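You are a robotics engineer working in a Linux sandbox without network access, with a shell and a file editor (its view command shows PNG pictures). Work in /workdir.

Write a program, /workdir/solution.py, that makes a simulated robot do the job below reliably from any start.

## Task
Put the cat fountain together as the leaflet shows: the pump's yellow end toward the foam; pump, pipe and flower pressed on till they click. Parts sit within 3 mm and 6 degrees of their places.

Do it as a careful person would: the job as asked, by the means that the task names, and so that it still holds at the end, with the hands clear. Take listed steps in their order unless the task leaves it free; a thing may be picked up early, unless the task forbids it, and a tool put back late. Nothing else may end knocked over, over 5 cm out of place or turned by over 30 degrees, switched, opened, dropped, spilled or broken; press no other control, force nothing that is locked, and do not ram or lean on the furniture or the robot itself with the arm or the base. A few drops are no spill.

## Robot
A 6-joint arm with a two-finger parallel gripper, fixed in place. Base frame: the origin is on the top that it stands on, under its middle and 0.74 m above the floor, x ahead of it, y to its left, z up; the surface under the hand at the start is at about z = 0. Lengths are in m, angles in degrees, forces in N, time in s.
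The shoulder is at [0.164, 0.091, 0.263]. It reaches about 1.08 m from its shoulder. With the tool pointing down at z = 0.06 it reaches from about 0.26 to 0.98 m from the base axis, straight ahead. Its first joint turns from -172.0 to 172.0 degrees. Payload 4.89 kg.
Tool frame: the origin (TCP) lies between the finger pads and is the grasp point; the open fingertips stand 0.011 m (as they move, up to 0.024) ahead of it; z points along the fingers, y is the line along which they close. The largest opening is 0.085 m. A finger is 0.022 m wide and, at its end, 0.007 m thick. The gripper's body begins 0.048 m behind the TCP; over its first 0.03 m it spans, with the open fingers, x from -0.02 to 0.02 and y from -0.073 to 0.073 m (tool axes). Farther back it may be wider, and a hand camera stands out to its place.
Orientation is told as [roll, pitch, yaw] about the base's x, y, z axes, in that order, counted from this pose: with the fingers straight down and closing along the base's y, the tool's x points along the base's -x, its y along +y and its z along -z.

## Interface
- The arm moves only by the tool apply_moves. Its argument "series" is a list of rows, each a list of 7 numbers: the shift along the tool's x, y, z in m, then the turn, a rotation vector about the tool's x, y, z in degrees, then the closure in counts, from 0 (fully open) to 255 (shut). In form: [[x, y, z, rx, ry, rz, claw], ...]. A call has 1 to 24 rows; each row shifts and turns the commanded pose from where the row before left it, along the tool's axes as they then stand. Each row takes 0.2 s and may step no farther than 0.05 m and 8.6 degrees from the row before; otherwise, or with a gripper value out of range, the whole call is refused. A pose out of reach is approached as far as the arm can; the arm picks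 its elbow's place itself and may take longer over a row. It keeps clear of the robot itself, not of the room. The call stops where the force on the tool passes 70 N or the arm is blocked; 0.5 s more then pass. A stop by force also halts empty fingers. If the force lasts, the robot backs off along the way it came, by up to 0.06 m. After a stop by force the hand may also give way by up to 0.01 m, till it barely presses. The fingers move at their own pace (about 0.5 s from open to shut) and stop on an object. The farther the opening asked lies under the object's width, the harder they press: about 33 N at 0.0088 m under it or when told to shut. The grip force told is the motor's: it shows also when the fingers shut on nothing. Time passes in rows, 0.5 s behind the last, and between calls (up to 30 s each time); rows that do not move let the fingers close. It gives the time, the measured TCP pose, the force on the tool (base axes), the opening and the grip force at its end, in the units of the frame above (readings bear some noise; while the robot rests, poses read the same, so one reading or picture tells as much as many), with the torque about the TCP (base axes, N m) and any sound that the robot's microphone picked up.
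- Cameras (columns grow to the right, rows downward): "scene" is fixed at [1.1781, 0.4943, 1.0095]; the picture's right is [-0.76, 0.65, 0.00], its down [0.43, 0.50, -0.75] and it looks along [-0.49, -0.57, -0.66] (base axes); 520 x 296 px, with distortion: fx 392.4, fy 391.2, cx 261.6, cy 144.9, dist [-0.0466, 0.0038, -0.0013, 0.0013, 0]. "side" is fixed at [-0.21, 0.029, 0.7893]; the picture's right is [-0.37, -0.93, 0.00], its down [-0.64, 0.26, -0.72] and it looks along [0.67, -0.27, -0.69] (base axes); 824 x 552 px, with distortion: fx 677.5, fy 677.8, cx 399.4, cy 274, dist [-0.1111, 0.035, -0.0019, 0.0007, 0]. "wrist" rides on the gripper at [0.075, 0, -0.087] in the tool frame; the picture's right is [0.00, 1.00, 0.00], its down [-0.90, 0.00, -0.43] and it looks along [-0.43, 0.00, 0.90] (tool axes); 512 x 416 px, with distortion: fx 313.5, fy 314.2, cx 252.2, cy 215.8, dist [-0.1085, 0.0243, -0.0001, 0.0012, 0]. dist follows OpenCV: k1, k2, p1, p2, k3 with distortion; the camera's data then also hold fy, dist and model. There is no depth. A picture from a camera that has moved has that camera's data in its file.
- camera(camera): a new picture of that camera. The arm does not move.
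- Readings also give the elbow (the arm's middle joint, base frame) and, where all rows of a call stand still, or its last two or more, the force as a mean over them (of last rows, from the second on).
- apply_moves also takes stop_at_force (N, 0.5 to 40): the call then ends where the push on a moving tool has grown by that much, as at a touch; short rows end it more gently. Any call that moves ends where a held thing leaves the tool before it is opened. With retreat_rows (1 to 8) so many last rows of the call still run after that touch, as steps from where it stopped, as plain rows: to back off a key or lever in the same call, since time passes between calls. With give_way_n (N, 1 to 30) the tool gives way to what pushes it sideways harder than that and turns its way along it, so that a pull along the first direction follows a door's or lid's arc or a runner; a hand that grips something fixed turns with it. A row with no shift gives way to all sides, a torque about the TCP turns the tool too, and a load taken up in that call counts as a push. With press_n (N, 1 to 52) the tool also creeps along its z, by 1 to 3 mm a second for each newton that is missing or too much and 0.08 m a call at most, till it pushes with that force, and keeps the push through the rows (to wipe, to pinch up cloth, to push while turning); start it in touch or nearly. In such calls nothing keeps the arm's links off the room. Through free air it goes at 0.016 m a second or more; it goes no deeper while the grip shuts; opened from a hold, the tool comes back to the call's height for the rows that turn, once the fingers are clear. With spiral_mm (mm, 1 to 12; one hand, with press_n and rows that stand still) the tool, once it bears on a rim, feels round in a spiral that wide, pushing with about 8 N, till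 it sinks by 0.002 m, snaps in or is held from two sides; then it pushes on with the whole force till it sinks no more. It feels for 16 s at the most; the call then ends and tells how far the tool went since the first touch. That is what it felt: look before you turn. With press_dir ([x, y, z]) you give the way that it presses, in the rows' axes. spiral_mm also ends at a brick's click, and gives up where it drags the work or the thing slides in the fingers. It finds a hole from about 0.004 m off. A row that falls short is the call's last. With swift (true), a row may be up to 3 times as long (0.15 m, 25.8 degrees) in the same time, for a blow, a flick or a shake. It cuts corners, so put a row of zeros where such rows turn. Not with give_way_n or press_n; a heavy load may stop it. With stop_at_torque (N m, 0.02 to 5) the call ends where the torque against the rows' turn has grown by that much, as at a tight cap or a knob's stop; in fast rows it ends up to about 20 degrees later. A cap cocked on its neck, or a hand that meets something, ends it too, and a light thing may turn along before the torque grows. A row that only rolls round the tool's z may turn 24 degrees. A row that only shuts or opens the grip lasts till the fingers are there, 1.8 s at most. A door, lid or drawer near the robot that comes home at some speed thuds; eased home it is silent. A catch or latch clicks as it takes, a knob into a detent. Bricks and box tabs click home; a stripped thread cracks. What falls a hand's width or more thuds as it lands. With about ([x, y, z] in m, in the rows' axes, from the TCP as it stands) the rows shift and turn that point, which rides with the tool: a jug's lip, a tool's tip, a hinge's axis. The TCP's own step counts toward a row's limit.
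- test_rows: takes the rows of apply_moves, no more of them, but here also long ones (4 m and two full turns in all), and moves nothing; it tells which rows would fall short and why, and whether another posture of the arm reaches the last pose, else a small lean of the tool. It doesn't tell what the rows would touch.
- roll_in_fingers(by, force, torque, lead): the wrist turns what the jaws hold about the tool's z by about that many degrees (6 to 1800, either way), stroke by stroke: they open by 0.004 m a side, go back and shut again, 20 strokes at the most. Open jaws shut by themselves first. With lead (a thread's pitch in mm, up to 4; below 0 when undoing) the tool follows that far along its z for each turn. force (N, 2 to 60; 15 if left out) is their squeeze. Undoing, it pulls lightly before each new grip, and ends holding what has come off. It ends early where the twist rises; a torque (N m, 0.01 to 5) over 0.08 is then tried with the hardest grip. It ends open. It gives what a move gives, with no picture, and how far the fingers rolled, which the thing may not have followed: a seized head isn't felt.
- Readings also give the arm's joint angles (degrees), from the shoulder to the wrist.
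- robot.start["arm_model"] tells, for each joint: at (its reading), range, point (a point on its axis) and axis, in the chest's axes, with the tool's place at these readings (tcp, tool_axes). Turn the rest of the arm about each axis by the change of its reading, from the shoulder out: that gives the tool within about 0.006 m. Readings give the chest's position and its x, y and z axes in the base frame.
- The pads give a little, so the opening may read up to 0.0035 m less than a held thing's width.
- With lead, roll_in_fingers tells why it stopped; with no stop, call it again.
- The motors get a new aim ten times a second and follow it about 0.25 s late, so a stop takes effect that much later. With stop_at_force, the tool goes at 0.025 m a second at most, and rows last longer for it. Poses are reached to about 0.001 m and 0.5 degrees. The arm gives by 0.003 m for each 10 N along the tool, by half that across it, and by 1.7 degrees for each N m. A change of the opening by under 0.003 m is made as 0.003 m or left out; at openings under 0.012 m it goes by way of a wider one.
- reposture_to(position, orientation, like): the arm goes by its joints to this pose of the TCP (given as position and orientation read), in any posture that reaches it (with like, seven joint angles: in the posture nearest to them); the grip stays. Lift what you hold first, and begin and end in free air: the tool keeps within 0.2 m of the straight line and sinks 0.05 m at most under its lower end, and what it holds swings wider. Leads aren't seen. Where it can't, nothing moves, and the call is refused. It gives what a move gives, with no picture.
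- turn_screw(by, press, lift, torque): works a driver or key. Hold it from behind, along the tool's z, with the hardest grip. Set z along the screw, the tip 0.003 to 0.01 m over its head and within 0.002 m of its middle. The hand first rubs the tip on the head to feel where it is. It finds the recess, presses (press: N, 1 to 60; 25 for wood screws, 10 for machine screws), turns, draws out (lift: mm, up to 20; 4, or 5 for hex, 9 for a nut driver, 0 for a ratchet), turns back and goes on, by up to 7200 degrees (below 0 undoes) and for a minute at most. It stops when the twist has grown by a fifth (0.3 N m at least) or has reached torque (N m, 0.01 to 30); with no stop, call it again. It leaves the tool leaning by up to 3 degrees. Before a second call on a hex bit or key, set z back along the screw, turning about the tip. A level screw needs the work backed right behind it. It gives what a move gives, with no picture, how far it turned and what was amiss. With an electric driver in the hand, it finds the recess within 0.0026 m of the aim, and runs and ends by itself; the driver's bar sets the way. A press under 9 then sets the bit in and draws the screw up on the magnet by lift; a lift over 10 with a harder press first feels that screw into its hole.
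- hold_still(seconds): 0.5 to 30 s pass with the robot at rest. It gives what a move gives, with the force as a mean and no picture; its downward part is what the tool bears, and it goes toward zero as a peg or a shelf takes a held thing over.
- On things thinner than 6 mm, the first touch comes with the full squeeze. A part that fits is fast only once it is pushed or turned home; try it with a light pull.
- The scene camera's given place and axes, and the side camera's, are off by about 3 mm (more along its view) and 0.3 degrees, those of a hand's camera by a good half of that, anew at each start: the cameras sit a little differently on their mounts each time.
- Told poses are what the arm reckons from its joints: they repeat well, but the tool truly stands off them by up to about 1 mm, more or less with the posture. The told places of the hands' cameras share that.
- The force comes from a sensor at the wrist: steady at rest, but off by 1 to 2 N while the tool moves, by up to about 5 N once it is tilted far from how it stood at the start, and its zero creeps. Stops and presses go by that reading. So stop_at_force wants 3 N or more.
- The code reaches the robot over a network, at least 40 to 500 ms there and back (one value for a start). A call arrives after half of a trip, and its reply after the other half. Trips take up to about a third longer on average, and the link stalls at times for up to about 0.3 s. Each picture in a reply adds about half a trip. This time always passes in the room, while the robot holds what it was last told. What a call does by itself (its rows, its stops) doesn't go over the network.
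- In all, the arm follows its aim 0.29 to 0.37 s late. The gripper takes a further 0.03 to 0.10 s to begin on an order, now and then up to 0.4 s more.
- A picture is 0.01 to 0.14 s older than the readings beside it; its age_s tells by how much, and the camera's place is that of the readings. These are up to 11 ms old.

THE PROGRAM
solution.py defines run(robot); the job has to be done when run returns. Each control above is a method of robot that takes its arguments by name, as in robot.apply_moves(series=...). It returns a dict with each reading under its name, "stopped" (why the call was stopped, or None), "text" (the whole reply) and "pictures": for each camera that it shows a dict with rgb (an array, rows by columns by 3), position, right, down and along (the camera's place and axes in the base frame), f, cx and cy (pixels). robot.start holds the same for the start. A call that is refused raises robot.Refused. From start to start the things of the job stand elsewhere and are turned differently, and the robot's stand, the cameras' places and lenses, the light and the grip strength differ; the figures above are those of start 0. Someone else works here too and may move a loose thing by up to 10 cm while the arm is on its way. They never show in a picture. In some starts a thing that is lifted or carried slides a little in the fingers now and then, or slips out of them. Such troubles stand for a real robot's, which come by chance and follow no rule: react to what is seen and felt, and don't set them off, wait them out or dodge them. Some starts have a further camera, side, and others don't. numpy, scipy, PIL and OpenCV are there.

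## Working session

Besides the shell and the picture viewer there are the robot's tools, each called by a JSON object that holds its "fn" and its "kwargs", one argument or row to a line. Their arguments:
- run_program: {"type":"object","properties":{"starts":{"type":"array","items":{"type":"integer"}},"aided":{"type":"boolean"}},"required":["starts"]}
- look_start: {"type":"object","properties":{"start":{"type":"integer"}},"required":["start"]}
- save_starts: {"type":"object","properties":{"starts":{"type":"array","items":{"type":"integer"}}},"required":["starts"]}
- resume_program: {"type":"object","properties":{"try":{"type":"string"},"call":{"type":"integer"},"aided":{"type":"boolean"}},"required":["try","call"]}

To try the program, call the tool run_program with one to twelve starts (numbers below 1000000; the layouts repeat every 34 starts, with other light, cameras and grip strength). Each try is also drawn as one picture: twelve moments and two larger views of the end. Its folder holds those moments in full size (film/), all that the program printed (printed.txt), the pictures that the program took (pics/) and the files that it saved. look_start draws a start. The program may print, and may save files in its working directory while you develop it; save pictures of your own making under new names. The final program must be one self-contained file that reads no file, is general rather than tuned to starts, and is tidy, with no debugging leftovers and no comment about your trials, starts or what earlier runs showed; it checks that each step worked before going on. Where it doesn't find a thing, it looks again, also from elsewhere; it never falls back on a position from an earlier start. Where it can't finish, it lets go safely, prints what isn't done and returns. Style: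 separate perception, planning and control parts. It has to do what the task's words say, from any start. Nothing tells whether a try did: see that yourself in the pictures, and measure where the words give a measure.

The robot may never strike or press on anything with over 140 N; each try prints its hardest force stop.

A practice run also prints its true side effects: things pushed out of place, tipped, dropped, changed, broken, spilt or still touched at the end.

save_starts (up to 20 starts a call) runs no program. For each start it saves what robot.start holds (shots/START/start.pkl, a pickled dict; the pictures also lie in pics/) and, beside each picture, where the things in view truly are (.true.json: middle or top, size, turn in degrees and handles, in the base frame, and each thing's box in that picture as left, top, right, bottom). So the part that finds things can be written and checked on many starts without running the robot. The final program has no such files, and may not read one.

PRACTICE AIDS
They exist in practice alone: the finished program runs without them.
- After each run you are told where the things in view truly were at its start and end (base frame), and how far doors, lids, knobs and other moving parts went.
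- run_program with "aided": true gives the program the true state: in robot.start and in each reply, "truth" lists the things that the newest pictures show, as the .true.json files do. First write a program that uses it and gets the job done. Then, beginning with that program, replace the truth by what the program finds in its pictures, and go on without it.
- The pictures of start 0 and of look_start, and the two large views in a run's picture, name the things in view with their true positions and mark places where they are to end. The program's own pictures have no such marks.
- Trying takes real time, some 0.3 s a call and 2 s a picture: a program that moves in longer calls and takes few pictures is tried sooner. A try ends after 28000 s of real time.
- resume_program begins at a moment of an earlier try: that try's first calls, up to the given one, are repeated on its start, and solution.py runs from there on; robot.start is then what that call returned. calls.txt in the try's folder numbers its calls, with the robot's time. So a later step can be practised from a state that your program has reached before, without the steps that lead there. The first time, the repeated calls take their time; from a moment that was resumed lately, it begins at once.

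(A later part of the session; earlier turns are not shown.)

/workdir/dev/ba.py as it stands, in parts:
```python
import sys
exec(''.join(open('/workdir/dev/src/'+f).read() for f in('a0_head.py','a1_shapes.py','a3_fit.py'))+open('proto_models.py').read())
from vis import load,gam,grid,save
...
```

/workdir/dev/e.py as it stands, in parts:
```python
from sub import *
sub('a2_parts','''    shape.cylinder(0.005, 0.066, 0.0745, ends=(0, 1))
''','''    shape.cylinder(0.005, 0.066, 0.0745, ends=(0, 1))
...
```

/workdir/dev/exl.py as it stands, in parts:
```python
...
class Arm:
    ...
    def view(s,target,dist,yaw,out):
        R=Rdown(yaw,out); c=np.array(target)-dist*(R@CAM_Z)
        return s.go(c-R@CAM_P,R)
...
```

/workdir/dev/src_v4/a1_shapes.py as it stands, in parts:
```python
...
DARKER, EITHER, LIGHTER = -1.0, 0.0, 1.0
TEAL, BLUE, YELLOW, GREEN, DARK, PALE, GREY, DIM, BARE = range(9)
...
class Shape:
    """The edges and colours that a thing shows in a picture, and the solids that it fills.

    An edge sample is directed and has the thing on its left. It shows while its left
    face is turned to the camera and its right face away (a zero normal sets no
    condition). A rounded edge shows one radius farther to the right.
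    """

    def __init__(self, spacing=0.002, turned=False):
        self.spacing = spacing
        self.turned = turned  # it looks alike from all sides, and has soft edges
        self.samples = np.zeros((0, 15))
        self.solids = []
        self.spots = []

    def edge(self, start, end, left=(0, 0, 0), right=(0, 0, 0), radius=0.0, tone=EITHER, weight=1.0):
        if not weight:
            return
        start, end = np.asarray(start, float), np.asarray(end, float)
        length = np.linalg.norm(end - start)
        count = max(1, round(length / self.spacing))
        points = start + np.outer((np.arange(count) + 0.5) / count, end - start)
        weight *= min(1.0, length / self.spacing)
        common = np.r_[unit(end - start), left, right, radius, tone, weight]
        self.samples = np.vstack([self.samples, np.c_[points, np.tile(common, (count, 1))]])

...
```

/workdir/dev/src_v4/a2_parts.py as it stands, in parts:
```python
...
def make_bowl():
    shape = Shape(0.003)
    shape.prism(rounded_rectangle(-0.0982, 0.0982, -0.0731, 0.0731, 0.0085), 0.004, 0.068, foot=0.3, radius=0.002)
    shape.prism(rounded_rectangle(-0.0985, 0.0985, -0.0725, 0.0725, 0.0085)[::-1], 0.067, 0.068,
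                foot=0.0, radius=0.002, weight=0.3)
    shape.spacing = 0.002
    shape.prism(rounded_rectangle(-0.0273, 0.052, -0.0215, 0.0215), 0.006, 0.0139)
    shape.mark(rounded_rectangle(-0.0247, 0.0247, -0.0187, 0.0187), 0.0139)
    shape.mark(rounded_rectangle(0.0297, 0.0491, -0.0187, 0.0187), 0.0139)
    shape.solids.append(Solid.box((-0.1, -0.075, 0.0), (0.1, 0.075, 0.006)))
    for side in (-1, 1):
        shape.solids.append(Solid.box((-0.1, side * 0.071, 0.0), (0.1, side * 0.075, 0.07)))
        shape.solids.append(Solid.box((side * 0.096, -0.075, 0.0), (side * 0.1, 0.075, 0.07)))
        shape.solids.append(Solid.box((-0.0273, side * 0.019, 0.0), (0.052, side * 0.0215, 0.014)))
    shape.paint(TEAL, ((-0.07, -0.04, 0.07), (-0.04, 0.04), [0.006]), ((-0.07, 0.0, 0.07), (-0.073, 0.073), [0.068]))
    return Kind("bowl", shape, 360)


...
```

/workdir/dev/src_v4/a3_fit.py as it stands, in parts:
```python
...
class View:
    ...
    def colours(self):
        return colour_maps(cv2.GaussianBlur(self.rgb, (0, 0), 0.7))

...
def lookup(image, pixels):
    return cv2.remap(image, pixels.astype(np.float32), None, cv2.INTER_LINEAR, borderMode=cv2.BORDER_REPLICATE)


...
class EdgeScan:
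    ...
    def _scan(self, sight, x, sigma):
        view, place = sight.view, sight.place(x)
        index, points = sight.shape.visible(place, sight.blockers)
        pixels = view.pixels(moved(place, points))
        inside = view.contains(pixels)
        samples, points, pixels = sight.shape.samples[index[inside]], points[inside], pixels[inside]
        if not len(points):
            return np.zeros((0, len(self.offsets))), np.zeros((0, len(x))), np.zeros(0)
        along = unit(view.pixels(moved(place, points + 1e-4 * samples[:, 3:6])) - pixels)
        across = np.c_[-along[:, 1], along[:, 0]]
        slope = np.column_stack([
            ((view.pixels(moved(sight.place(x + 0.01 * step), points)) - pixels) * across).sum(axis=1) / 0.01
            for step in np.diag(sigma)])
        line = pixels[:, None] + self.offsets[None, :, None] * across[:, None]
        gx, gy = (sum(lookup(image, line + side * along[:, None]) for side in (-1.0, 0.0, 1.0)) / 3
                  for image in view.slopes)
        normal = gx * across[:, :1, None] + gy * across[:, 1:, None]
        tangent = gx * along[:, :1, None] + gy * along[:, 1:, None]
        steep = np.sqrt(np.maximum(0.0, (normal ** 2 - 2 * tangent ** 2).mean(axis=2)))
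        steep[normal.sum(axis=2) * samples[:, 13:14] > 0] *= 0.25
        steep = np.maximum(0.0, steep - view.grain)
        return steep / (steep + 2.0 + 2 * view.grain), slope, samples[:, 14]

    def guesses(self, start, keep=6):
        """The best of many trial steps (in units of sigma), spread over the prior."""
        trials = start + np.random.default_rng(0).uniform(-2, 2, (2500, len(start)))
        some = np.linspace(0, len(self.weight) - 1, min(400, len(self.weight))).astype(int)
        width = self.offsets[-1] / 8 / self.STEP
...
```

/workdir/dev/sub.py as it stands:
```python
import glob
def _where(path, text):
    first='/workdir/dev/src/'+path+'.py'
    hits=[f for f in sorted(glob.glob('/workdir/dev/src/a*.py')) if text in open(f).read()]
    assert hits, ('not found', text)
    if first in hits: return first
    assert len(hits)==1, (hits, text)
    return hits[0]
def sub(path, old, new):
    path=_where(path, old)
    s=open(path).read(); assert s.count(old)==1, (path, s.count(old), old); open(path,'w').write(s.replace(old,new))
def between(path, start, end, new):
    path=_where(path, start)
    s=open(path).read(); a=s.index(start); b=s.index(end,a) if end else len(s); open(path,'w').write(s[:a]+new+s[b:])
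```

```bash
cd /workdir/dev && python3 - <<'E'
from sub import *
sub('a1_shapes','''    condition). A rounded edge shows one radius farther to the right.
''','''    condition). A rounded edge shows one radius farther to the right. The bowl's outer
    edges have no teal beyond them, which tells them from the highlights on its rim.
''')
sub('a1_shapes','np.zeros((0, 15))','np.zeros((0, 16))')
sub('a1_shapes','radius=0.0, tone=EITHER, weight=1.0):','radius=0.0, tone=EITHER, weight=1.0, ends_teal=False):')
sub('a1_shapes','radius, tone, weight]','radius, tone, weight, ends_teal]')
sub('a2_parts','0.004, 0.068, foot=0.3, radius=0.002)','0.004, 0.068,\n                foot=0.3, radius=0.002, ends_teal=True)')
sub('a3_fit','''        steep = np.maximum(0.0, steep - view.grain)
        return steep / (steep + 2.0 + 2 * view.grain), slope, samples[:, 14]
''','''        steep = np.maximum(0.0, steep - view.grain)
        strength = steep / (steep + 2.0 + 2 * view.grain)
        if samples[:, 15].any():
            teal = np.max([lookup(view.colours[TEAL], line + beyond * across[:, None]) for beyond in (2.5, 4.0)], axis=0)
            strength *= 1 - 0.8 * teal * samples[:, 15:16]
        return strength, slope, samples[:, 14]
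''')
E
python3 t_cal2.py 010 011 015 019 020 021 2>&1 | cut -c1-220
```

```text
010_37 best [ 0.65 -0.44 -1.59  1.64 -0.43 -0.2  -0.1 ] first [0.64 1.36] bad 0 [] sd [0.63 0.58 0.14 0.12 0.14 0.1 ]
010_40 best [ 0.82  1.74 -1.5   0.59 -0.17  0.27  0.02] first [0.82 0.61] bad 0 [] sd [0.3  0.29 0.02 0.06 0.06 0.11]
010_55 best [ 0.79 -0.65 -1.06  2.49 -0.17  0.13 -0.22] first [0.79 2.47] bad 0 [] sd [1.08 0.43 0.07 0.06 0.13 0.1 ]
011_34 best [ 0.79  1.07  1.33 -1.36 -0.24  0.05  0.04] first [ 0.79 -1.31] bad 0 [] sd [0.82 0.28 0.05 0.09 0.09 0.09]
011_35 best [ 0.82  0.24 -1.26 -3.92 -0.22  0.1  -0.21] first [ 0.81 -3.82] bad 0 [] sd [0.3  0.26 0.03 0.05 0.06 0.1 ]
011_41 best [ 0.8   0.65 -1.02  2.13 -0.3   0.16 -0.08] first [0.8  2.13] bad 0 [] sd [0.17 0.16 0.02 0.03 0.04 0.1 ]
011_42 best [ 0.79 -0.21 -0.07 -1.87  0.01  0.04 -0.01] first [ 0.79 -1.87] bad 0 [] sd [0.23 0.27 0.03 0.05 0.05 0.1 ]
011_43 best [ 0.48 -0.61  1.32 -0.64 -0.23  0.21 -0.22] first [ 0.47 -0.57] bad 0 [] sd [0.94 0.71 0.18 0.07 0.11 0.1 ]
011_44 best [ 0.74  0.06  0.6  -3.89 -0.03 -0.27 -0.12] first [ 0.73 -3.74] bad 0 [] sd [0.34 0.56 0.08 0.1  0.12 0.1 ]
015_34 best [ 0.77 -1.37  0.96 -1.54 -0.21  0.6   0.49] first [ 0.76 -1.82] bad 0 [] sd [0.82 0.37 0.09 0.11 0.1  0.11]
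015_35 best [ 0.82  0.18 -1.63 -3.84 -0.27  0.09 -0.13] first [ 0.81 -3.76] bad 0 [] sd [0.31 0.27 0.03 0.05 0.06 0.1 ]
015_42 best [ 0.79 -0.61 -0.9  -1.68 -0.05  0.22 -0.13] first [ 0.79 -1.55] bad 0 [] sd [0.23 0.26 0.05 0.05 0.05 0.1 ]
015_44 best [ 0.75 -0.74  0.49 -3.92 -0.13 -0.19 -0.03] first [ 0.74 -3.75] bad 0 [] sd [0.37 0.38 0.06 0.07 0.07 0.11]
015_45 best [ 0.76 -1.45 -0.53  2.04 -0.    0.31 -0.09] first [0.76 2.01] bad 0 [] sd [0.22 0.23 0.02 0.05 0.05 0.1 ]
015_46 best [ 0.76  1.48 -1.37  2.33 -0.33 -0.    0.02] first [0.75 2.3 ] bad 0 [] sd [0.26 0.29 0.03 0.06 0.05 0.1 ]
015_47 best [ 0.82  0.09  0.25 -3.27 -0.26  0.15  0.02] first [ 0.81 -3.26] bad 0 [] sd [0.98 0.49 0.02 0.12 0.11 0.11]
015_48 best [ 0.76  1.05 -1.83 -2.33 -0.32  0.14  0.04] first [ 0.75 -2.3 ] bad 0 [] sd [0.27 0.21 0.01 0.04 0.05 0.1 ]
019_47 best [ 0.82  0.95  0.35 -3.25 -0.2   0.01 -0.06] first [ 0.82 -3.2 ] bad 0 [] sd [0.8  0.66 0.02 0.15 0.09 0.11]
020_42 best [ 0.79 -0.73 -1.06 -1.79 -0.09  0.24 -0.14] first [ 0.79 -1.64] bad 0 [] sd [0.24 0.26 0.05 0.05 0.05 0.1 ]
020_49 best [ 0.8  -1.92  0.05 -1.8  -0.58 -0.07 -0.01] first [ 0.8  -1.78] bad 0 [] sd [0.25 0.29 0.01 0.06 0.05 0.11]
020_50 best [ 0.77  0.92 -0.41  0.52 -0.11 -0.03 -0.07] first [0.76 0.52] bad 0 [] sd [0.33 0.31 0.03 0.06 0.07 0.11]
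020_52 best [ 0.76 -0.13 -1.89  0.47  0.19  0.01 -0.03] first [0.76 0.47] bad 0 [] sd [0.35 0.25 0.02 0.05 0.07 0.09]
020_53 best [ 0.67 -0.51  1.55 -1.43 -0.15  0.16 -0.13] first [ 0.67 -1.42] bad 0 [] sd [0.97 0.48 0.04 0.12 0.11 0.1 ]
020_54 best [ 0.6  -1.1  -0.15 -2.4   0.01  0.4   0.24] first [ 0.6  -2.33] bad 0 [] sd [0.45 0.29 0.03 0.06 0.1  0.11]
020_56 best [ 0.76 -0.45 -4.96 -3.54 -0.65  0.45  0.16] first [ 0.74 -3.51] bad 0 [] sd [0.33 0.45 0.03 0.09 0.07 0.1 ]
020_57 best [ 0.81  1.36 -1.01 -4.32 -0.11 -0.01  0.14] first [ 0.8  -4.28] bad 0 [] sd [0.27 0.24 0.02 0.05 0.06 0.1 ]
020_58 best [ 0.72 -0.48 -1.03  0.98 -0.48  0.35 -0.06] first [0.71 1.01] bad 0 [] sd [0.4  0.42 0.09 0.08 0.08 0.11]
020_59 best [ 0.7  -1.42 -1.3  -1.36 -0.36  0.18 -0.05] first [ 0.69 -1.39] bad 0 [] sd [0.38 0.66 0.13 0.12 0.07 0.1 ]
020_60 best [ 0.71 -0.37 -3.01  3.51 -0.22  0.02  0.13] first [0.71 3.5 ] bad 0 [] sd [1.25 0.31 0.02 0.06 0.29 0.11]
021_60 best [ 0.71 -0.67 -3.77  3.43 -0.26  0.14  0.27] first [0.71 3.43] bad 0 [] sd [0.99 1.01 0.09 0.21 0.25 0.12]
[np.int64(0), 360]
```

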